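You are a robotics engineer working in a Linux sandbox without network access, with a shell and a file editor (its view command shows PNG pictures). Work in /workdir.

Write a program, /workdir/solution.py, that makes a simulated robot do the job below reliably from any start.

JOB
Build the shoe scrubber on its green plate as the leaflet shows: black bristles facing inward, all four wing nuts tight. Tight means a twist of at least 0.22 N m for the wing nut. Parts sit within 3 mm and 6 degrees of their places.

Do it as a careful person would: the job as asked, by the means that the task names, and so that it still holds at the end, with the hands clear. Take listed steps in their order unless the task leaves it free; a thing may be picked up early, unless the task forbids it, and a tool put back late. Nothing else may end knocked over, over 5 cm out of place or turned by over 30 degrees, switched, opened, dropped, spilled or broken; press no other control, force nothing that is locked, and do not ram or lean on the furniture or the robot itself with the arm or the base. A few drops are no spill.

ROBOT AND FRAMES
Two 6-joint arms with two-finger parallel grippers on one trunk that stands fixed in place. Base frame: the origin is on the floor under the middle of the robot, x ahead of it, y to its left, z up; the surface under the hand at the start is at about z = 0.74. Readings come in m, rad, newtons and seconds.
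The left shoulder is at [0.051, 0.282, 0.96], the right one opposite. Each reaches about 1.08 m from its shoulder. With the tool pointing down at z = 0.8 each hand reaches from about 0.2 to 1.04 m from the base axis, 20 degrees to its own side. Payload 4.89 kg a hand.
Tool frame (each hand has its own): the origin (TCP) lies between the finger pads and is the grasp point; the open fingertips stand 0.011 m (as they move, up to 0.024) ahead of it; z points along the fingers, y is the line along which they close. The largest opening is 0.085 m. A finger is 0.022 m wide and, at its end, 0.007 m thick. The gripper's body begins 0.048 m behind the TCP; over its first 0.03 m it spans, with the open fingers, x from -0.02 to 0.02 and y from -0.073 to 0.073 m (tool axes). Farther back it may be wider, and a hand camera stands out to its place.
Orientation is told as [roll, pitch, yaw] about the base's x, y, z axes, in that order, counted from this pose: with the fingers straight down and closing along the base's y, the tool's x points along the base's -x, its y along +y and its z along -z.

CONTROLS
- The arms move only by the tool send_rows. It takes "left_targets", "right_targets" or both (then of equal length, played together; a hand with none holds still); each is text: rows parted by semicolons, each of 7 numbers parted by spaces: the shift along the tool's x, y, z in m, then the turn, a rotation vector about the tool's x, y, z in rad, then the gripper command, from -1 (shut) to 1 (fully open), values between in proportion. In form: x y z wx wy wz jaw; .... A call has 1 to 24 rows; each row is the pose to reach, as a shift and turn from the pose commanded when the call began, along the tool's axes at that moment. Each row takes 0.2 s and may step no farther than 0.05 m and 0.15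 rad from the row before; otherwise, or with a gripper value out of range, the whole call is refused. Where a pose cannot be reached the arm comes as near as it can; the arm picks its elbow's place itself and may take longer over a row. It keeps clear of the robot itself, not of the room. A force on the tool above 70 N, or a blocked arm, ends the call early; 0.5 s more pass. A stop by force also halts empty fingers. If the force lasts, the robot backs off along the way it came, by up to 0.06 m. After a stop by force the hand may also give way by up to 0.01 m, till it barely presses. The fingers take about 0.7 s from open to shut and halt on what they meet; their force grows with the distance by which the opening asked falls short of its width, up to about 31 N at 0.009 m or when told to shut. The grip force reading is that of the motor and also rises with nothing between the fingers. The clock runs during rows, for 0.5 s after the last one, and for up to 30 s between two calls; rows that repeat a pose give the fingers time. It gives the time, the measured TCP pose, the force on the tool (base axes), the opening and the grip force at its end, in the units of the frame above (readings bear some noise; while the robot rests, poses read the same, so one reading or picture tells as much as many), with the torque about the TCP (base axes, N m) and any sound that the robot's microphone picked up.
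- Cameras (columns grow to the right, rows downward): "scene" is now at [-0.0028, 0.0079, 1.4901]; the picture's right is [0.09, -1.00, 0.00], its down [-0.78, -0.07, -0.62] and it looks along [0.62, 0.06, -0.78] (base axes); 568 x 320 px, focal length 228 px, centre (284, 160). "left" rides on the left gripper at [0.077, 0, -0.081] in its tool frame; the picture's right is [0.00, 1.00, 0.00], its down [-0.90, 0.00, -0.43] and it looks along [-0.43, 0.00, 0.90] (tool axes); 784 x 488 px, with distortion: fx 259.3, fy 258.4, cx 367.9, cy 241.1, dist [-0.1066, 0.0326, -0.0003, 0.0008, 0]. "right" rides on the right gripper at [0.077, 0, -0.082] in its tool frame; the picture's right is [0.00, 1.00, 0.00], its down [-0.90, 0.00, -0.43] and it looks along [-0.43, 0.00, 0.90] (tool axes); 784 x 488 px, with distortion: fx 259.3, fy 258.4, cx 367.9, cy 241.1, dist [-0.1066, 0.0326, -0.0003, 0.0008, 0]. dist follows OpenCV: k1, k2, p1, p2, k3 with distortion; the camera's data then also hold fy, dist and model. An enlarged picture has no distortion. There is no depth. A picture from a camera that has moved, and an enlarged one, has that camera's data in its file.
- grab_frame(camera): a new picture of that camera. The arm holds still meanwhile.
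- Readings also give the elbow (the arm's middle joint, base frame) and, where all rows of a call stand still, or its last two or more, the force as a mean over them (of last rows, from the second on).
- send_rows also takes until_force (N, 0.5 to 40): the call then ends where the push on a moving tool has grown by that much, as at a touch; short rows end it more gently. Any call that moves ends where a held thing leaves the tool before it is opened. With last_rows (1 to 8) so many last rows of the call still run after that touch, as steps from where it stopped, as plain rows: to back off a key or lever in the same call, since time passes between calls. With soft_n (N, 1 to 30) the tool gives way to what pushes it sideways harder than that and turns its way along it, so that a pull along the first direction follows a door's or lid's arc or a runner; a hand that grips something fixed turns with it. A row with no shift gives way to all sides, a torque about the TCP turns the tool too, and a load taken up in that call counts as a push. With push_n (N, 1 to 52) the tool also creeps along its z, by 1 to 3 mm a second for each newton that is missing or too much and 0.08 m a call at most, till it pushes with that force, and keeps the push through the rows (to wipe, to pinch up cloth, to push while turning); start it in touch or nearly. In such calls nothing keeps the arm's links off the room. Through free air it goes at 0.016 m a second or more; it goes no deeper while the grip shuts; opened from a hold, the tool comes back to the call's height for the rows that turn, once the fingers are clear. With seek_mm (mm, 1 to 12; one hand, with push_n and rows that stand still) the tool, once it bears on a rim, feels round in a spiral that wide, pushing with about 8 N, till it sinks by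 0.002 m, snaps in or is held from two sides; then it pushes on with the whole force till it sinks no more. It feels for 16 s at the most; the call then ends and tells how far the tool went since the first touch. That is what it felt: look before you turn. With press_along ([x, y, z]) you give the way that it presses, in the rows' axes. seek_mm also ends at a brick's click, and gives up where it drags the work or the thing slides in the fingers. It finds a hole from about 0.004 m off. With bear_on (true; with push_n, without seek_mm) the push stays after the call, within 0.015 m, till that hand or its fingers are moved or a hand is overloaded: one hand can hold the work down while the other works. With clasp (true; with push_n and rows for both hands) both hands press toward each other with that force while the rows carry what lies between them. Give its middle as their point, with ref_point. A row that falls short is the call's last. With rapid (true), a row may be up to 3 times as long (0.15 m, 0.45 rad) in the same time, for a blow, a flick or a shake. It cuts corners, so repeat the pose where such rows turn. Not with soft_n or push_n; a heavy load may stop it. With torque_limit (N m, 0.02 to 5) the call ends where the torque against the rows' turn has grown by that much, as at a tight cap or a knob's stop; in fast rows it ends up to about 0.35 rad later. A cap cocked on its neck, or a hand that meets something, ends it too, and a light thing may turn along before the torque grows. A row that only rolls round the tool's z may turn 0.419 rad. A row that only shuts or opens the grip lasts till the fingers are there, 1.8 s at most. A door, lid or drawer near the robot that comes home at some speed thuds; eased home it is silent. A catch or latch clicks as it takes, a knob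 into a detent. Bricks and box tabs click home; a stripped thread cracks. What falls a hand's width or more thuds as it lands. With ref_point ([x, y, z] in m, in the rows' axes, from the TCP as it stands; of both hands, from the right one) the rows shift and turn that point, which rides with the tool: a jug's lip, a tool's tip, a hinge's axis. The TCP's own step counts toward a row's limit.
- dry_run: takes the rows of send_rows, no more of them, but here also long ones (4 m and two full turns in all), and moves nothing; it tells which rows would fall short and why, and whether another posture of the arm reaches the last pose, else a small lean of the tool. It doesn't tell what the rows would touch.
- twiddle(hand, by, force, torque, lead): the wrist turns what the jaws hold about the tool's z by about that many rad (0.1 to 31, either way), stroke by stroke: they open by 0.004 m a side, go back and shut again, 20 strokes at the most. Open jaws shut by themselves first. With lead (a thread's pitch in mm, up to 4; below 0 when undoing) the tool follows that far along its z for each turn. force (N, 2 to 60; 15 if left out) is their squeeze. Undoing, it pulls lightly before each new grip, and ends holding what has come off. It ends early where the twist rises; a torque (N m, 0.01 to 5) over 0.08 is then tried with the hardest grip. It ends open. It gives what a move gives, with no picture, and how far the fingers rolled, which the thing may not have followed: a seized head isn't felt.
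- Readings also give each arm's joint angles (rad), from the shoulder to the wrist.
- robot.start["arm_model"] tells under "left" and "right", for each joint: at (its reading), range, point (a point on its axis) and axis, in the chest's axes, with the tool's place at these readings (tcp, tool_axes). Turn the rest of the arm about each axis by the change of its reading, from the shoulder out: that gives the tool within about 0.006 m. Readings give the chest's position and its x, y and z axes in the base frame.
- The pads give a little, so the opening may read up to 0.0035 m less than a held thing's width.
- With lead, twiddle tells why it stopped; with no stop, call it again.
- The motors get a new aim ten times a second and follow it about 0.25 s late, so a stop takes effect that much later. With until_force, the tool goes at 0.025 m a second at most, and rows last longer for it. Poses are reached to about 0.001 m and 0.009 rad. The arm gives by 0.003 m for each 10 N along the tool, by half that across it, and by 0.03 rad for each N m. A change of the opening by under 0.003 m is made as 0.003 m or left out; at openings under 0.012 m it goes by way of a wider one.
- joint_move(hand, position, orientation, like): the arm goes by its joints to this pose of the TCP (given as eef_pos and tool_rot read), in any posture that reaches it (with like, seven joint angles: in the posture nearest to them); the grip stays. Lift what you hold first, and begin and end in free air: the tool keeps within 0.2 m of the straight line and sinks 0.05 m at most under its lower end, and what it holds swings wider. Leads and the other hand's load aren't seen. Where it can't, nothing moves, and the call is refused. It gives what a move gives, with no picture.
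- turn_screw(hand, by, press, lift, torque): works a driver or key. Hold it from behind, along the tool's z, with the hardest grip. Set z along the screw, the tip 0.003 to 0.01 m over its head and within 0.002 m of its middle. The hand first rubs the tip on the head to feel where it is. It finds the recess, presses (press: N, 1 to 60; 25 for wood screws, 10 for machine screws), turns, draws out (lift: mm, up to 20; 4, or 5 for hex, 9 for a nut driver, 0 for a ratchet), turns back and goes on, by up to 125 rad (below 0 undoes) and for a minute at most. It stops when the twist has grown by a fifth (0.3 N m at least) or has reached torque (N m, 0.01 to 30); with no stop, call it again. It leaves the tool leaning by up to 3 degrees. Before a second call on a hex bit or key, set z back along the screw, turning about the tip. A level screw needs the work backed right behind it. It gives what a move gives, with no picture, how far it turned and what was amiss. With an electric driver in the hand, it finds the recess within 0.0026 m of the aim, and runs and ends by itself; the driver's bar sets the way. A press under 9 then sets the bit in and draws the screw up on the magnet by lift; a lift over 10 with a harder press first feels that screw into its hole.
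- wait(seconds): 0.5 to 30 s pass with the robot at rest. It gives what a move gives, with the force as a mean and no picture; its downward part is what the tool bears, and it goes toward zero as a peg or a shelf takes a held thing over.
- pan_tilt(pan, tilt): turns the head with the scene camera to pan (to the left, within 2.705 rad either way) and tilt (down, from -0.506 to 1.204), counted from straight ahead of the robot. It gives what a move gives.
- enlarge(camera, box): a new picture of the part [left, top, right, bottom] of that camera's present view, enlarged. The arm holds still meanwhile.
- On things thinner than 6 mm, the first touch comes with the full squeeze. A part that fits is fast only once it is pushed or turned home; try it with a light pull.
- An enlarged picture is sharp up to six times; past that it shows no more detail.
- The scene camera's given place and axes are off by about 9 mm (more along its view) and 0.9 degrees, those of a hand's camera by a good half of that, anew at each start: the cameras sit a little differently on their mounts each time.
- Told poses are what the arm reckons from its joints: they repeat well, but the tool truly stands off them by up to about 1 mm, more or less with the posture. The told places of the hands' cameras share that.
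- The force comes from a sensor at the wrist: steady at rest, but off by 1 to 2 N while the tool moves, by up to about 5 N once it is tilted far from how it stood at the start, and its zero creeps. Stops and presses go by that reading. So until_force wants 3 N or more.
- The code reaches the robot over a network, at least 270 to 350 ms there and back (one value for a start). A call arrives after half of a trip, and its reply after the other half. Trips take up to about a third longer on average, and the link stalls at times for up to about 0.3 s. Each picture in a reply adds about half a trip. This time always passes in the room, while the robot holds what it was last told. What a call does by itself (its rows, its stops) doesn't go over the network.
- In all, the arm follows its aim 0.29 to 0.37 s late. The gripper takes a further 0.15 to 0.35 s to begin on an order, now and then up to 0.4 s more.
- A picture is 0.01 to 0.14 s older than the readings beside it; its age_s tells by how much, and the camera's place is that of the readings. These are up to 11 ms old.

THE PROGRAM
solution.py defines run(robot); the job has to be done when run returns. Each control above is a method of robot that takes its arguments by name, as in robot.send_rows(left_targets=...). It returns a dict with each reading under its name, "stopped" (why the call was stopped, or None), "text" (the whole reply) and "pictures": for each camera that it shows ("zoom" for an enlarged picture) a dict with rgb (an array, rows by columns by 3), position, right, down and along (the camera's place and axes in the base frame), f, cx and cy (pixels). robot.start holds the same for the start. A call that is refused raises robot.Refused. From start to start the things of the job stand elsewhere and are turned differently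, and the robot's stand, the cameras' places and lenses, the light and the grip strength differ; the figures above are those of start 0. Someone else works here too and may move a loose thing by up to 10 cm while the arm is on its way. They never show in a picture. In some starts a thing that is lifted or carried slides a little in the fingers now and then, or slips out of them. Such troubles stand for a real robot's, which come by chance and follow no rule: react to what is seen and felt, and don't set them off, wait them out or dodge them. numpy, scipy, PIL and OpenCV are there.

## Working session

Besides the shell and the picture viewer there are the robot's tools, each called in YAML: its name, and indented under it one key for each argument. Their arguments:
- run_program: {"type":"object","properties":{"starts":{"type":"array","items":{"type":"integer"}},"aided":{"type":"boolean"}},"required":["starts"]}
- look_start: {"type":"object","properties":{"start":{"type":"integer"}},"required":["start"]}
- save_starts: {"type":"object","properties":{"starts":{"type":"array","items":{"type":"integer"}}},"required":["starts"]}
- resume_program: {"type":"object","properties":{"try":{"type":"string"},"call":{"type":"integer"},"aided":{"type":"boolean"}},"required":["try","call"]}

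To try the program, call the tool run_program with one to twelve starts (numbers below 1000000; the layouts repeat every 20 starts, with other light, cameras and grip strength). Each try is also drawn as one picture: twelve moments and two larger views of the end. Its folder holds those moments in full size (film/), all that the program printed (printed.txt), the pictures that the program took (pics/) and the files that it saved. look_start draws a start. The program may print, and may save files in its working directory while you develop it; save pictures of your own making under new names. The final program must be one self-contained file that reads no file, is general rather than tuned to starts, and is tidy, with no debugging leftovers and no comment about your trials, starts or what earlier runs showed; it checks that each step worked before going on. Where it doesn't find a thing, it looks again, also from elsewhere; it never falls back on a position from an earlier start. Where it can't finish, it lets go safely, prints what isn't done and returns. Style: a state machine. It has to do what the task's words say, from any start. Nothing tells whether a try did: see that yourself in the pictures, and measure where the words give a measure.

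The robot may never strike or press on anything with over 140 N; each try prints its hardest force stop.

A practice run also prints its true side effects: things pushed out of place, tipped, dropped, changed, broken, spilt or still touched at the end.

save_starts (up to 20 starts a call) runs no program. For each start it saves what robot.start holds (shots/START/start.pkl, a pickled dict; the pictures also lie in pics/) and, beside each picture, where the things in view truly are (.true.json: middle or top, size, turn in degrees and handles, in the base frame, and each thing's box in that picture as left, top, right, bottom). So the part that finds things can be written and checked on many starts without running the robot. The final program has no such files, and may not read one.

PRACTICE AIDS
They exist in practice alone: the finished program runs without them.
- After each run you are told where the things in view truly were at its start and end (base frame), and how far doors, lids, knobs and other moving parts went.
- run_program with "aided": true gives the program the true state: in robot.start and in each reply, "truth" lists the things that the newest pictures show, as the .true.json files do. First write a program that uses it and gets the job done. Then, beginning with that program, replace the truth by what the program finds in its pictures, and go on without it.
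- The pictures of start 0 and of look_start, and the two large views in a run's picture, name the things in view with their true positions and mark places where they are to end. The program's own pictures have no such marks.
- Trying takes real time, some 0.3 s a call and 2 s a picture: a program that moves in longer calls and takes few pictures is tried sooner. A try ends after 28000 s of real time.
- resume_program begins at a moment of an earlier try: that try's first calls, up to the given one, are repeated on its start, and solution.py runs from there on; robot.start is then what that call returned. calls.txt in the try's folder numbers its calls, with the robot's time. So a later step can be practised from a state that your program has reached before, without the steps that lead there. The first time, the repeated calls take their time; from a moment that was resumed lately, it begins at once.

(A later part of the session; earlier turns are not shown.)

```bash
cd /workdir; cat dev/p4_plan.py dev/p4b_bench.py
```

```text
# ---------------------------------------------------------------- room to move

def run_of(flags, axis, inside):
    """The ends of the stretch round a point of the axis in which the flags are mostly set."""
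    gaps = axis[np.convolve(~flags, np.ones(3), 'same') > 2]
    return max(gaps[gaps < inside], default=axis[0]) + 0.006, min(gaps[gaps > inside], default=axis[-1]) - 0.006


class Room:
    """The table's edges, the walls on its left and behind it, and the leaflet that leans back under a shelf."""

    def __init__(self, shots, plate):
        x, y = plate[:2, 3]
        table, paper, board, green = np.nan_to_num(top_view(shots, ('table', 'paper', 'board', 'green'), TABLE))
        near, aside = np.abs(MAP_X - x + 0.05) < 0.28, np.abs(MAP_Y - y)
        self.right, self.left = run_of(table[near].mean(0) > 0.12, MAP_Y, y)
        self.front = run_of((table + green)[:, aside < 0.15].mean(1) > 0.3, MAP_X, x - 0.2)[0]
        self.back = run_of(table[:, (aside > 0.33) & (aside < 0.53)].mean(1) > 0.15, MAP_X, x)[1]
        self.foot = run_of(paper[:, aside < 0.12].mean(1) < 0.3, MAP_X, x)[1]
        self.leaflet = run_of(table[np.abs(MAP_X - self.foot - 0.025) < 0.015].mean(0) < 0.5, MAP_Y, y)
        if self.left - self.right < 1.0 or self.back - self.front < 0.5 or self.foot > self.back:
            raise Trouble('the table and the leaflet are not made out')

    def holds(self, place):
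        """Whether a part can lie here."""
        x, y = place[:2]
        return (self.front + 0.01 < x < self.back - 0.03 and self.right + 0.01 < y < self.left - 0.02
                and (x < self.foot or not self.leaflet[0] < y < self.leaflet[1]))

    def clears(self, points, radius):
        """Whether balls round the points (along the last but one axis) all keep off walls, shelf and leaflet."""
        x, y, z = np.moveaxis(points, -1, 0)
        beside = (y + radius < self.leaflet[0]) | (y - radius > self.leaflet[1]) | (z - radius > TABLE + 0.28)
        return np.all((y + radius < self.left - 0.005) & (x + radius < self.back)
                      & ((z + radius < TABLE + 0.6) | (x + radius < self.foot))
                      & (beside | (x + 1.2 * radius < self.foot + 0.6 * (z - TABLE))), -1)


class Terrain:
    """The heights of the things on the table, on a millimetre grid, grown sideways by several margins."""
    ORIGIN, SIZE = np.array([0.1, -0.75]), np.array([1150, 1550])
    PRICES = np.array([np.inf, 6, 3, 1.5, 0.5, 0])      # for no room, and for 0, 2, 4, 8 and 16 mm

    def __init__(self, things):
        top = np.full(self.SIZE, TABLE, np.float32)
        for thing in things:
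            low, high = (self.cells(ends) for ends in (thing.corners.min(0), thing.corners.max(0) + MM))
            places = grid(*map(np.arange, low, high), [0]) * MM + np.r_[self.ORIGIN + MM / 2, 0]
            patch = top[low[0]:high[0], low[1]:high[1]]
            patch[:] = np.maximum(patch, top_of([thing], places).reshape(patch.shape))
        self.levels = [top]
        for steps in (1, 1, 2, 4):
            self.levels.append(cv2.dilate(self.levels[-1], cv2.getStructuringElement(cv2.MORPH_ELLIPSE, (5, 5)),
                                          iterations=steps))

    def cells(self, points):
        return np.clip(((points[..., :2] - self.ORIGIN) / MM).astype(int), 0, self.SIZE - 1)

    def headroom(self, points):
        """For each margin, the least height of the points (along the last but one axis) over the things."""
        cells = self.cells(points) @ (self.SIZE[1], 1)
        return np.array([np.min(points[..., 2] - level.ravel()[cells], -1) for level in self.levels])

    def free_radius(self, places, room):
        """How far the places are from things and from the table's edges."""
        away = cv2.distanceTransform(np.uint8(self.levels[0] < TABLE + MM), cv2.DIST_L2, 3) * MM
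        cells, x, y = self.cells(places), places[..., 0], places[..., 1]
        return np.min([away[cells[..., 0], cells[..., 1]], x - room.front, room.foot - x,
                       room.left - 0.15 - y, y - room.right], 0)


@lru_cache(maxsize=None)
def hand_points(opening, width):
    """Points on the fingers, both as they open and as they grip (whole mm), and on the rest of the hand."""
    fingers = [prism.edges(3 * MM)[:, :3] for size in {opening, width} for prism in gripper(size)[0]]
    body = [rows[:, :3] for prism in gripper(opening)[1] for rows in (prism.edges(0.014), prism.faces(0.014))]
    return np.vstack(fingers), np.vstack(body)


def carried(poses, points):
    """The points as each of a stack of poses carries them."""
    return np.float32(points) @ np.float32(poses[:, :3, :3]).transpose(0, 2, 1) + np.float32(poses[:, None, :3, 3])


# ---------------------------------------------------------------- grips and seats

class Grip:
    """A tool pose in a part's frame: the pads meet the part at a point that lies depth behind their tips."""

    def __init__(self, flip, point, width, price=0.0, pitch=0.0, side=np.eye(4), depth=6, aside=0):
        self.width, self.price = width * MM, price + abs(aside) / 20
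        self.point = np.array([aside * MM, 0, fingertip(self.width) - depth * MM])
        self.pose = shift(np.array(point) * MM) @ side @ DOWN @ turn(pitch * Y) @ flip @ shift(-self.point)


HALF_TURNS = [np.eye(4), turn(PI * Z)]
ALL_TURNS = [turn(a * Z) for a in np.arange(24) * PI / 12]
PITCHES = [(flip, a) for flip in HALF_TURNS for a in (0, 0.3, -0.3, 0.55, -0.55)]
ROUND = [(flip, a) for flip in HALF_TURNS for a in np.radians(np.arange(-175, 180, 10))]
GRIPS = {
    'red brush': [Grip(f, (x, 0, 13 + 10 * abs(a)), 32, abs(x) / 15 + 6 * abs(a), a)
                  for x in (0, 25, -25) for f, a in PITCHES],
    'scraper bar': [Grip(f, (x, 0, 20), 4, abs(x) / 50 + 6 * abs(a), a) for x in (0, 25, -25) for f, a in PITCHES],
    'side brush': [Grip(f, (x, 13.4, 14), 52.8, abs(x) / 15 + 6 * abs(a), a) for x in (0, 25, -25) for f, a in PITCHES],
    'sleeve': [Grip(f, (0, 0, 20), 19, 6 * abs(a), a) for f, a in PITCHES[:5]],
    'wing nut': [Grip(np.eye(4), (0, 0, 9), 15.4)],
}
# Grips that only serve to turn a part upright or to get it out of a tight spot.
SPARE_GRIPS = {
    'red brush': [Grip(f, (x, 0, 20), 40, 3 * abs(a), a, turn(PI / 2 * X)) for x in (52, -52) for f, a in PITCHES],
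    'scraper bar': [Grip(f, (x, -3, 2), 4, 3 * abs(a), a, turn(PI / 2 * X)) for x in (63, -63) for f, a in PITCHES],
    'side brush': [Grip(f, (x, y, 15), 30, 3 * abs(a), a, turn(b * X))
                   for x in (55, -55) for f, a in PITCHES for y, b in ((0, PI / 2), (6, -PI / 2))],
    'sleeve': [Grip(f, (0, 0, 18), 19, 0, a, aside=d) for f, a in ROUND[9:27] for d in (0, 5, -5)]
    + [Grip(f, (0, y, 15), 30, 1 + y / 5, 0, turn(-PI / 2 * X)) for f in HALF_TURNS for y in (0, 7)],
    'wing nut': [Grip(f, (0, 0, 15), 38.6, 5 - depth, a, turn(PI / 2 * Z), depth, d)
                 for f, a in ROUND[:36] for depth, d in ((5, 0), (5, 5.5), (5, -5.5), (3, 0), (3, 5), (3, -5))]
    + [Grip(f, (0, 0, 15), 37.9, price, a, turn((PI / 2 + roll) * Z), depth, d * sign)
       for f, a in ROUND[:36] for roll in NUT_ROLLS for sign in (1, -1)
       for price, depth, d in ((1, 5.8, 4.8), (3, 5.3, 5.3), (1, 6.4, 1), (3, 5.7, 1))],
}
ALIKE = {       # the turns that leave a part looking the same
    'red brush': HALF_TURNS, 'scraper bar': HALF_TURNS, 'wing nut': HALF_TURNS,
    'side brush': [np.eye(4), about((0, 0, 0.015), PI * Y)],
    'sleeve': [a @ b for a in ALL_TURNS for b in (np.eye(4), about((0, 0, 0.015), PI * Y))],
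}


class Seat:
    """A part's place on the plate, and the height of the pins or studs that it goes over."""

    def __init__(self, kind, x, y, z, yaw=0.0, entry=STUD_TOP):
        self.kind, self.pose = kind, shift(np.array([x, y, z]) * MM) @ turn(yaw * Z)
        self.drop = (entry - z) * MM
        self.thing = None

    def poses(self, plate):
        turns = ALL_TURNS if self.kind in SMALL else ALIKE[self.kind]
        return [plate @ self.pose @ same for same in turns]

    def takes(self, thing, plate, proud=0.0025):
        """Whether the thing sits here as the leaflet shows, or no more than so much higher."""
        local = [inverse(plate @ self.pose) @ thing.pose @ same for same in ALIKE[self.kind]]
        return thing.kind == self.kind and any(
            np.hypot(*pose[:2, 3]) < 0.003 and -0.003 < pose[2, 3] < proud and pose[2, 2] > np.cos(0.1)
            and (self.kind in SMALL or pose[0, 0] > np.cos(0.05)) for pose in local)


def leaflet_steps():
    return [[Seat('red brush', 0, 0, PLATE_TOP, PI / 2, PIN_TOP)],
            [Seat('red brush', x, 0, PLATE_TOP, PI / 2, PIN_TOP) for x in (-50, 50)],
            [Seat('scraper bar', 0, y, COLLAR_TOP) for y in (-83, 83)],
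            [Seat('sleeve', x, y, 22) for x, y in STUDS],
            [Seat('side brush', x, 0, 52, np.sign(x) * PI / 2) for x in (-93, 93)],
            [Seat('wing nut', x, y, 82) for x, y in STUDS]]


# ---------------------------------------------------------------- getting about

HAND_BALLS = np.array([(0, 0, -0.01, 0.04), (0, 0, -0.08, 0.07), (0.08, 0, -0.1, 0.03), (0, 0, -0.19, 0.05)])
SLACKS = np.array([20, 14, 10, 7, 5]) * MM      # how much wider than a part the jaws may open
LEAST_OPENING = 0.013
SHOVE = 0.06
MISHAP_PRICE = 8
MISHAP_SPREAD = np.c_[np.full((3, 3), 0.42), (0.05, 0.05, np.inf)]      # how far a pose may differ and still count as alike
OVER_ALL = TABLE + (STUD_TOP + 25) * MM      # hand and load pass over everything from this height up


def upward(tool):
    """The way up that lies in the plane of the pads."""
    return unit(Z - tool[2, 1] * tool[:3, 1])


def at_height(pose, least):
    return shift(max(0, least - pose[2, 3]) * Z) @ pose


def load_of(arm):
    """Points on what the hand holds, in the tool's frame."""
    return apply(arm.in_hand, arm.held.shape.corners) if arm.held else np.zeros((0, 3))


def overhead(arm, pose):
    """The pose, raised if need be till hand and load are over all things."""
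    size = round(arm.width / MM)
    lowest = apply(pose, np.vstack([*hand_points(size, size), load_of(arm)]))[:, 2].min()
    return shift(max(0, OVER_ALL - lowest) * Z) @ pose


class Bench:
    """What is known of the things on the table, and how the arms get about over them."""

    def __init__(self, arms, room, plate):
        self.arms, self.room, self.plate = arms, room, plate
        self.things, self.shunned, self.mishaps = [plate], [], []
        self.mapped = self.errand = None, None

    def other(self, arm):
        return self.arms[arm is self.arms[0]]

    def terrain(self, but=None):
        things = [thing for thing in self.things if thing is not but]
        key = [thing.pose.tobytes() for thing in things]
        if key != self.mapped[0]:
            self.mapped = key, Terrain(things)
        return self.mapped[1]

    def ease(self, arm, poses):
        """The joints' room to their limits; none where hand or arm would meet the room, the studs or the robot."""
        _, ease, links = arm.solve(poses)
        balls, radii = np.concatenate([carried(poses, HAND_BALLS[:, :3]), links], 1), np.r_[HAND_BALLS[:, 3], LINK_RADII]
        other = self.other(arm)
        parked = np.vstack([other.solve(other.park[None])[2][0], apply(other.park, HAND_BALLS[:, :3]),
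                            other.base, other.base + other.offset * Y])
        over_plate = np.linalg.norm(links[..., :2] - self.plate.pose[:2, 3], axis=2) < 0.22
        off_trunk = np.minimum(np.linalg.norm(balls - arm.base, axis=2) - 0.18, balls[..., 0] - 0.14) > radii
        free = (self.room.clears(balls, radii) & np.all(off_trunk[:, :len(HAND_BALLS) + 1], 1)
                & np.all(links[..., 2] - LINK_RADII > TABLE + np.where(over_plate, 0.11, 0.065), 1)
                & (np.linalg.norm(balls[:, :, None] - parked, axis=3).min((1, 2)) > 0.21))
        return np.where(free, ease, -1)

    def hand_price(self, poses, width, slack, but):
        """The price of how near the fingers and the rest of the hand come to the things."""
        opening = np.clip(width + slack, LEAST_OPENING, FULL_OPENING)
        fingers, body = (self.terrain(but).headroom(carried(poses, points))
                         for points in hand_points(round(opening / MM), round(width / MM)))
        return (Terrain.PRICES[np.sum(fingers > 0.7 * MM, 0)] + 3 * np.exp(-np.abs(fingers[0]) / 0.002)
                + Terrain.PRICES[[0, 0, 0, 1, 3, 5]][np.sum(body > 0.005, 0)] + 3 * np.exp(-np.abs(body[0]) / 0.008))

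    def rate(self, arm, poses, width=FULL_OPENING, but=None, slack=SLACKS[-1]):
        """A price for each tool pose: low where arm and hand have room and have had no mishap, infinite if barred."""
        prices = np.full(len(poses), np.inf)
        kept = np.flatnonzero(poses[:, 2, 2] < -np.cos(1.0))
        if len(kept):
            raised = poses[kept]
            raised[:, 2, 3] = np.maximum(raised[:, 2, 3], TABLE + 0.17)
            ease = np.minimum(self.ease(arm, poses[kept]), self.ease(arm, raised))
            kept, ease = kept[ease > 0.04], ease[ease > 0.04]
        if len(kept):
            poses = poses[kept]
            prices[kept] = (0.3 / ease + 0.2 * np.abs(arm.solve(poses)[0][:, 5]) + 3 * (1 + poses[:, 2, 2])
                            + 5 * np.abs(poses[:, 2, 1]) + 6 * np.maximum(0, -arm.side * poses[:, 1, 3])
                            + self.hand_price(poses, width, slack, but))
            for pose in (pose for unlucky, pose in self.mishaps if unlucky is arm):
                prices[kept] += MISHAP_PRICE * np.exp(-np.sum(((poses - pose)[:, :3] / MISHAP_SPREAD) ** 2, (1, 2)))
        return prices

    def opening_for(self, pose, width, but=None):
        """The widest opening round a part for which the neighbours leave room."""
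        prices = np.array([self.hand_price(pose[None], width, slack, but)[0] for slack in SLACKS])
        best = np.argmin(np.minimum(prices, 99) + 0.035 / SLACKS)
        return np.clip(width + SLACKS[best if np.isfinite(prices[best]) else -1], LEAST_OPENING, FULL_OPENING)

    def shoves(self, arm, thing):
        """The ways to push a thing along with the fingertips: a price, and the tool's first and last pose."""
        terrain, points = self.terrain(thing), apply(thing.pose, thing.shape.edges[:, :3])
        size = round(LEAST_OPENING / MM)
        for spin in ALL_TURNS:
            steps = np.outer(np.linspace(0, SHOVE + 0.004, 17), spin[:3, 0])
            behind = np.min((points - thing.middle) @ spin[:3, 0]) - 0.015
            end, room = thing.middle + steps[-1], terrain.headroom(points + steps[:, None])[0]
            for flip in HALF_TURNS if room.min() > min(room[0], 0) - 0.002 and self.room.holds(end) else ():
                tools = np.array([shift(thing.middle + step) @ spin @ shift(behind * X) @ flip @ DOWN for step in steps])
                tools[:, 2, 3] += 0.0015 - terrain.headroom(carried(tools, hand_points(size, size)[0]))[1].min()
                if points[:, 2].max() > tools[0, 2, 3] - fingertip(LEAST_OPENING) + 0.003:
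                    yield (self.rate(arm, tools, LEAST_OPENING, thing, 0).max() + 500 * (tools[0, 2, 3] - TABLE)
                           - 400 * min(terrain.free_radius(end, self.room), 0.05), tools[0], tools[-1])

    def crossing(self, arm, stops):
        """Poses over all things from above the first stop to above the last; None if the arm can't take them."""
        def through(poses):
            return np.array([poses[0]] + [pose for a, b in zip(poses, poses[1:]) if sum(gap(a, b)) > 1e-4
                                          for pose in arm.between(a, b)])
        floor = max(overhead(arm, frame(pose[:3, :3]))[2, 3] for pose in through(stops))
        poses = through([at_height(stop, floor) for stop in stops])
        if np.all(self.ease(arm, poses[1:]) > 0) and self.room.clears(carried(poses[1:], load_of(arm)), 0.005).all():
            return list(poses)
        return None

    def travel(self, arm, goal, alone=True):
        """Goes up, across and, by feel, down to the goal; the other arm makes way first."""
        if alone:
            self.park(self.other(arm))
        self.errand = arm, goal
        start, middle = arm.aim, (self.plate.pose[0, 3] - 0.2, 0.15 * arm.side, TABLE + 0.2)
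        for stops in ([], [frame(goal[:3, :3], start[:3, 3])], [frame(start[:3, :3], goal[:3, 3])],
                      [frame(start[:3, :3], middle), frame(goal[:3, :3], middle)]):
            poses = self.crossing(arm, [start, *stops, goal])
            if poses:
                break
        else:
            raise Trouble('there is no free way for the %s arm' % arm.name)
        low = overhead(arm, goal)
        arm.follow(arm.between(start, poses[0]) + poses[1:] + arm.between(poses[-1], low))
        if low[2, 3] > goal[2, 3] + MM and arm.feel(goal, force=6):
            raise Trouble('the %s hand met something on its way down' % arm.name)

    def park(self, arm):
        if gap(arm.pose, arm.park)[0] > 0.02:
            self.travel(arm, arm.park, alone=False)

    def view_from(self, arm, target, distance, rotation, lean):
        """Brings the hand's camera to look at a target, as nearly as asked as the arm can; tells if it could."""
        changes = grid([0, -0.15, -0.3, -0.5, 0.15], [0, 0.15, -0.15, 0.3, -0.3], [0, 0.4, -0.4], [0, 0.05])
        poses = np.array([arm.viewpoint(target, distance + back, turn((roll, pitch, 0)) @ turn(yaw * Z) @ rotation, lean)
                          for pitch, roll, yaw, back in changes])
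        prices = self.rate(arm, poses) + np.abs(changes) @ (12, 14, 6, 40)
        if np.isinf(prices.min()):
            return False
        self.travel(arm, poses[prices.argmin()])
        if not arm.held and arm.opening < FULL_OPENING:
            arm.set_jaws(FULL_OPENING)
        return True

    def free_places(self, count):
        """Bare places in front of the plate, the roomiest and most central first."""
        wanted = self.plate.pose[:3, 3] * (1, 0.7, 1) - 0.23 * X
        places = wanted + grid(np.arange(-0.12, 0.1, 0.02), np.arange(-0.3, 0.31, 0.02), [0])
        merit = (np.minimum(self.terrain().free_radius(places, self.room), 0.125)
                 - 0.15 * np.linalg.norm(places - wanted, axis=1))
        chosen = list(self.shunned)
        for _ in range(count):
            taken = sum(np.linalg.norm((places - place)[:, :2], axis=1) < 0.05 for place in chosen)
            chosen.append(places[np.argmax(merit - taken)])
        return chosen[-count:]

    def bare_under(self, shape, poses):
        """For which poses of a part there is bare table under it and round it."""
        points = carried(poses, shape.edges[::3, :3])
        points[..., 2] = TABLE + MM
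        return (self.terrain().headroom(points)[-1] > 0) & (points[..., 0].min(1) > self.room.front + 0.02)
```

```bash
cd /workdir; sed -n 1,290p dev/p5_job.py
```

```text
# ---------------------------------------------------------------- the job

CALIBRATION_VIEWS = [(0, -0.15, 0), (0, -0.15, 1.4), (-0.4, -0.1, 0), (0, -0.55, 0), (0, -0.15, -1.4), (0.25, -0.25, 0)]
SURVEY_VIEWS = [(-0.38, 0.12), (-0.11, 0.12), (-0.11, 0.36), (-0.38, 0.36)]
SURVEY_NUDGES = [(0, 0), (-0.05, 0.05), (0.06, -0.04), (0.02, 0.1)]
SEARCH_ORDER = ('side brush', 'red brush', 'wing nut', 'sleeve', 'scraper bar')
SEAT_NUDGES = np.array([(0, 0, 0), (0, 0, 0), (1.3, 0, 0), (-1.3, 0, 0), (0, 1.3, 0), (0, -1.3, 0)]) * MM
# How far above its seat a part may seem to stop and still be down; a nut stops where its thread begins.
PROUD = {'red brush': 0.0035, 'scraper bar': 0.006, 'sleeve': 0.006, 'side brush': 0.006, 'wing nut': 0.0105}
TIGHT = 0.42        # N m at the wrist: the twist asked for, the thread's drag and a margin
LEAST_BEND = 0.4        # of the elbow, for work at a nut
MOST_DRAW = 0.035       # how far the plate may be drawn toward the robot
NOTHING = 1.5 * MM      # shut jaws that read less hold nothing
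MOST_TROUBLES, MOST_PICKS, MOST_STROKES = 30, 70, 24


class Job:
    """The state machine: each state is a method that returns the next one, or None at the end."""

    def __init__(self, robot):
        self.robot = robot
        self.arms = [Arm(robot, 'left'), Arm(robot, 'right')]
        self.head = Camera(robot, 'scene')
        self.steps = leaflet_steps()
        self.seats = [seat for step in self.steps for seat in step]
        self.bench = self.plate = self.plate_start = self.overview = None
        self.arm = self.thing = self.grip = self.lean = self.seat = self.goal = None
        self.uncalibrated = list(self.arms)
        self.surveys = self.troubles = self.picks = 0
        self.put_aside = self.stale = False

    def run(self):
        state = self.locate
        while state:
            try:
                state = state()
            except (Trouble, self.robot.Refused) as trouble:
                print('%s: %s' % (state.__name__, trouble))
                self.troubles += 1
                state = self.recover if self.troubles < MOST_TROUBLES + 4 else self.finish

    # ------------------------------------------------------------ what is known

    @property
    def spent(self):
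        return self.troubles >= MOST_TROUBLES or self.picks >= MOST_PICKS

    @property
    def open_seats(self):
        """The empty seats of the leaflet's first unfinished step."""
        return next((seats for step in self.steps if (seats := [seat for seat in step if not seat.thing])), [])

    @property
    def built(self):
        return [seat.thing for seat in self.seats if seat.thing]

    @property
    def loose(self):
        return [thing for thing in self.bench.things if thing.kind in GRIPS and thing not in self.built]

    def others(self, thing):
        return [other for other in self.bench.things if other is not thing]

    def seat_of(self, thing, proud=0.0025):
        return next((seat for seat in self.open_seats if seat.takes(thing, self.plate.pose, proud)), None)

    def build_in(self, thing, seat):
        thing.pose = min(seat.poses(self.plate.pose), key=lambda home: gap(home, thing.pose)[1])
        seat.thing, self.bench.mishaps = thing, []
        print('%s built in' % thing.kind)

    def move_plate(self, pose):
        change = pose @ inverse(self.plate.pose)
        for thing in [self.plate, *self.built]:
            thing.pose = change @ thing.pose

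    def fit_plate(self, rough, shots, rise):
        """The plate's pose in the pictures and how well they bear it out; a poor match is tried anew from all round."""
        screens = [(thing.shape, rough @ inverse(self.plate.pose) @ thing.pose) for thing in self.built]
        best = rough, 0
        for way in sorted(grid(*[np.arange(-2, 3) * 0.0035] * 2, [0]), key=np.linalg.norm):
            found = fit(self.plate.shape, shift(way) @ rough, shots, (0.002, 0.002, rise, 1e-5, 1e-5, 0.01), screens=screens)
            best = found if found[1] > best[1] + 0.05 else best
            if best[1] > 0.55:
                break
        return best

    def measure_held(self, arm):
        """Finds how the part sits in the hand; tells whether the picture made that clear."""
        if arm.width < NOTHING:
            raise Trouble('the %s has slipped out of the jaws' % arm.held.kind)
        shape, grip = arm.held.shape, arm.grip
        shot = arm.shoot(apply(arm.pose @ arm.in_hand, shape.corners), 0.012)
        shot.screens.pop()
        axes = arm.pose @ shift(grip.point)
        slid = twist(shift(-grip.point) @ arm.in_hand @ grip.pose @ shift(grip.point))
        pose = axes @ untwist(slid * (1, 0, 1, 0, 1, 0)) @ shift(-grip.point) @ inverse(grip.pose)      # flat to the pads
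        sway = (0.012, 0.1, 0.015)
        best, share = fit(shape, pose, [shot], (0.001, 0.0005, 0.004, *sway), axes)
        if share < 0.7:
            for down, along, swing in grid([0, 0.005, 0.01, 0.015, 0.02], [0, 0.003, -0.003, 0.006, -0.006], [0, 0.12, -0.12]):
                start = shift(along * axes[:3, 0] - down * Z) @ about(axes[:3, 3], swing * axes[:3, 1]) @ pose
                found = fit(shape, start, [shot], (0.003, 0.0005, 0.004, *sway), axes)
                best, share = found if found[1] > share + 0.03 else (best, share)
        risen = (best @ inverse(pose) @ axes - axes)[2, 3]
        if risen > -0.002:      # it has not slid down, so its depth is better known from the pick
            best = fit(shape, shift(-risen * Z) @ best, [shot], (0.001, 0.0005, 0.0003, *sway), axes)[0]
        if share > 0.45:
            arm.in_hand = inverse(arm.pose) @ best
        return share > 0.45

    # ------------------------------------------------------------ plans

    def outlets(self, arm, kind):
        """Where a hand can take a part of this kind: (price, state, poses of the part), the cheapest first."""
        shape, seats = SHAPES[kind], [seat for seat in self.open_seats if seat.kind == kind]
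        found = [(0, self.insert, [pose for seat in seats for pose in seat.poses(self.plate.pose)])]
        places, detour = self.bench.free_places(3), 24 + MISHAP_PRICE / 2 * len(self.bench.mishaps)
        if kind not in SMALL:
            middle = shift(*places[0][:2], TABLE + 0.17) @ turn(arm.side * PI / 4 * X)
            found.append((detour + 2, self.hand_over, [middle @ same for same in ALIKE[kind]]))
        for k, rest in enumerate(RESTS[kind]):
            yaws = np.arange(12) * PI / 6 if k == 0 else np.array([0, PI]) + PI / 2 * (kind in SMALL)
            poses = np.array([resting(kind, turn(yaw * Z) @ rest, place, TABLE) for place in places for yaw in yaws])
            found.append((detour + (36 + 8 * k if k else 0), self.set_down, poses[self.bench.bare_under(shape, poses)]))
        return sorted((outlet for outlet in found if len(outlet[2]) and (outlet[1] == self.set_down or not self.put_aside)),
                      key=lambda outlet: outlet[0])

    def onward(self, arm, kind, grip, in_hand, outlets, limit=np.inf):
        """The cheapest way on for a part in this grip: price, state and the part's pose."""
        best = limit, None, None
        for price, state, poses in outlets:
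            if price < best[0] and state != (self.hand_over if grip in GRIPS[kind] else self.insert):
                prices = price + self.bench.rate(arm, np.array(poses) @ inverse(in_hand), grip.width, slack=0.002)
                best = (prices.min(), state, poses[prices.argmin()]) if prices.min() < best[0] else best
        return best if best[1] else (np.inf, None, None)

    def best_pick(self, thing):
        """The cheapest way to take up a part and bring it on: price, arm, grip, the part's like pose and a lean."""
        kind, options = thing.kind, []
        leans = [0] if kind in SMALL else [0, 0.15, -0.15, 0.3, -0.3]
        ways = [(same, lean) for same in ALIKE[kind] for lean in leans]
        for grip in GRIPS[kind] + ([] if self.seat_of(thing, PROUD[kind]) else SPARE_GRIPS[kind]):
            tilted = {lean: grip.pose @ about(grip.point, lean * X) for lean in leans}
            poses = np.array([thing.pose @ same @ tilted[lean] for same, lean in ways])
            for arm in self.arms:
                prices = self.bench.rate(arm, poses, grip.width, thing) + [50 * abs(lean) for _, lean in ways]
                options.append((grip.price + prices.min(), arm, grip, *ways[prices.argmin()]))
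        outlets = {arm: self.outlets(arm, kind) for arm in self.arms}
        best = (np.inf,)
        for price, arm, grip, same, lean in sorted(options, key=lambda option: option[0]):
            if price < best[0]:
                price += self.onward(arm, kind, grip, inverse(grip.pose), outlets[arm], best[0] - price)[0]
                best = (price, arm, grip, thing.pose @ same, lean) if price < best[0] else best
        return best

    def shortfall(self):
        """How far the plate has to be drawn toward the robot for the hands to work all its nuts."""
        tools = np.array([self.plate.pose @ seat.pose @ GRIPS['wing nut'][0].pose for seat in self.steps[-1]])
        way, most = 0, MOST_DRAW - (self.plate_start - self.plate.pose)[0, 3]
        while way + 0.005 <= most and np.max([arm.solve(shift(-way, 0, 0.06) @ tools)[0][:, 2]
                                             for arm in self.arms], 0).min() < LEAST_BEND:
            way += 0.005
        return way

    # ------------------------------------------------------------ states: getting to know the bench

    def locate(self):
        """Finds the plate and the room with the head's camera."""
        for arm in self.arms:
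            arm.line(arm.park)
        for pan in (0, 0.5, -0.5):
            self.robot.pan_tilt(pan=pan + 0.03 * self.troubles, tilt=0.9)
            self.overview = Shot(self.robot.grab_frame(camera='scene')['pictures']['scene'], self.head)
            patch = green_patch(self.overview, TABLE + PLATE_TOP * MM)
            if patch and 0.17 < patch[1].min() and patch[1].max() < 0.33:
                self.plate = Thing('plate', shift(*patch[0], TABLE) @ turn(patch[2] * Z))
                self.head.learn_table(self.overview, self.plate.pose)
                self.bench = Bench(self.arms, Room([self.overview], self.plate.pose), self.plate)
                self.uncalibrated = list(self.arms)
                return self.calibrate
        raise Trouble('the green plate is not in sight')

    def calibrate(self):
        """Finds a hand camera's true place from six views of the plate, and ties its frame to the plate."""
        arm, shots, plate = self.uncalibrated[0], [], self.plate.pose
        arm.camera.fix, arm.camera.bias = np.eye(4), np.eye(4)
        arm.set_jaws(0)
        fingers, tool = arm.shoot(apply(arm.pose, SEAM), 0.022), arm.pose
        for roll, pitch, yaw in CALIBRATION_VIEWS:
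            rotation = turn((roll * arm.side, pitch, 0)) @ turn(yaw * arm.side * Z) @ DOWN
            if not self.bench.view_from(arm, plate[:3, 3] + 0.04 * Z, 0.29, rotation, 0.12):
                continue
            if not shots:
                plate = rough_plate(arm.shoot(plate[:3, 3] + grid([-0.15, 0.15], [-0.15, 0.15], [0]), 0))
            shots.append(arm.shoot(apply(plate, MARKS), 0.018))
        plate, misfit = calibrate(arm.camera, shots, plate, fingers, tool) if len(shots) > 3 else (plate, np.inf)
        if misfit > 0.7 * MM:
            raise Trouble('the views of the plate do not agree')
        if arm is self.arms[0]:
            self.head.bias = shift(*(plate[:2, 3] - self.plate.pose[:2, 3]), 0) @ self.head.bias
            self.plate.pose = self.plate_start = frame(plate[:3, :3], (*plate[:2, 3], TABLE))
        if np.linalg.norm((self.plate.pose - plate)[:2, 3]) > 0.005:
            raise Trouble('the hands see the plate in different places')
        arm.camera.bias = shift((self.plate.pose - plate)[:3, 3])
        self.uncalibrated.pop(0)
        return self.calibrate if self.uncalibrated else self.survey

    def survey(self):
        """Looks over the whole table, each time from other places, and finds what is not yet built in."""
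        bench, shots = self.bench, []
        nudge = SURVEY_NUDGES[self.surveys % len(SURVEY_NUDGES)]
        self.surveys += 1
        for arm in self.arms:
            for ahead, aside in np.add(SURVEY_VIEWS, nudge):
                target = np.array([bench.room.foot + ahead, self.plate.pose[1, 3] + arm.side * aside, TABLE])
                if bench.view_from(arm, target, 0.4, DOWN, 0.12):
                    shots.append(arm.shoot(target + grid([-0.17, 0.19], [-0.22, 0.22], [0]), 0))
                    if arm.camera.table_colour is None:
                        arm.camera.learn_table(shots[-1], self.plate.pose)
        if self.surveys == 1:
            bench.room = Room([*shots, self.overview], self.plate.pose)
        self.find_plate(shots)
        self.find_parts(shots)
        bench.shunned, self.stale, self.thing = [], False, None
        return self.choose

    def find_plate(self, shots):
        pose, share = self.fit_plate(self.plate.pose, shots, 1e-5)
        for plate in find_boards('plate', shots) if share < 0.55 else ():
            rough = min((plate.pose @ same for same in HALF_TURNS), key=lambda new: gap(new, pose)[1])
            pose, share = max((pose, share), self.fit_plate(rough, shots, 1e-5), key=lambda pair: pair[1])
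        if share < 0.35:
            raise Trouble('the plate is not to be seen')
        self.move_plate(pose)

    def find_parts(self, shots):
        """Keeps the parts that are still where they were, and looks for the rest."""
        known = [self.plate, *find_boards('tray', shots), *self.built]
        known += [thing for thing in self.loose if not thing.doubted and still_there(thing, shots, self.others(thing))]
        for seat in self.open_seats if self.picks else ():
            known += find_on_posts(seat, self.plate.pose, shots, known)
        for kind in SEARCH_ORDER:
            wanted = sum(seat.kind == kind for seat in self.seats) - sum(thing.kind == kind for thing in known)
            known += find(kind, shots, known, self.bench.room.holds, wanted) if wanted > 0 else []
        self.bench.things = known

    # ------------------------------------------------------------ states: fetching a part

    def choose(self):
        """Takes on a part for the leaflet's next step: one that lies on the plate, else the easiest to get at."""
        if not self.open_seats or self.spent:
            return self.finish
        if self.stale:
            return self.survey
        kind, self.put_aside = self.open_seats[0].kind, False
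        things = [thing for thing in self.loose if thing.kind == kind]
        if not things:
            raise Trouble('no %s is in sight' % kind)
        things = [thing for thing in things if np.linalg.norm((thing.middle - self.plate.middle)[:2]) < 0.135] or things
        plans = [(self.best_pick(thing), thing) for thing in ([self.thing] if self.thing in things else things)]
        plan, self.thing = min(plans, key=lambda pair: min(pair[0][0], 200) + 10 * pair[1].failures)
        self.arm = plan[1] if np.isfinite(plan[0]) else self.arms[int(self.thing.middle[1] < 0)]
        return self.inspect

    def inspect(self):
        """Looks at the part closely from two sides, and plans the grip."""
        arm, thing, shots = self.arm, self.thing, []
        for yaw in (-0.8, 0.8):
            if self.bench.view_from(arm, thing.middle, 0.17 + thing.shape.radius, turn(yaw * Z) @ DOWN, 0.4):
                shots.append(arm.shoot(thing.corners, 0.03))
        pose, quality = examine(thing, shots, self.others(thing))
        if quality < 0.5:
            thing.doubted = True
            raise Trouble('the %s is not where it was' % thing.kind)
        thing.pose = pose
        if thing.kind != 'wing nut' and self.seat_of(thing):
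            self.build_in(thing, self.seat_of(thing))
            return self.choose
        plan = self.best_pick(thing)
        if np.isinf(plan[0]):
            return self.shove
        self.arm, self.grip, thing.pose, self.lean = plan[1:]
        return self.pick

    def shove(self):
        """Pushes a part that the jaws can't get round out into the open."""
        thing = self.thing
```

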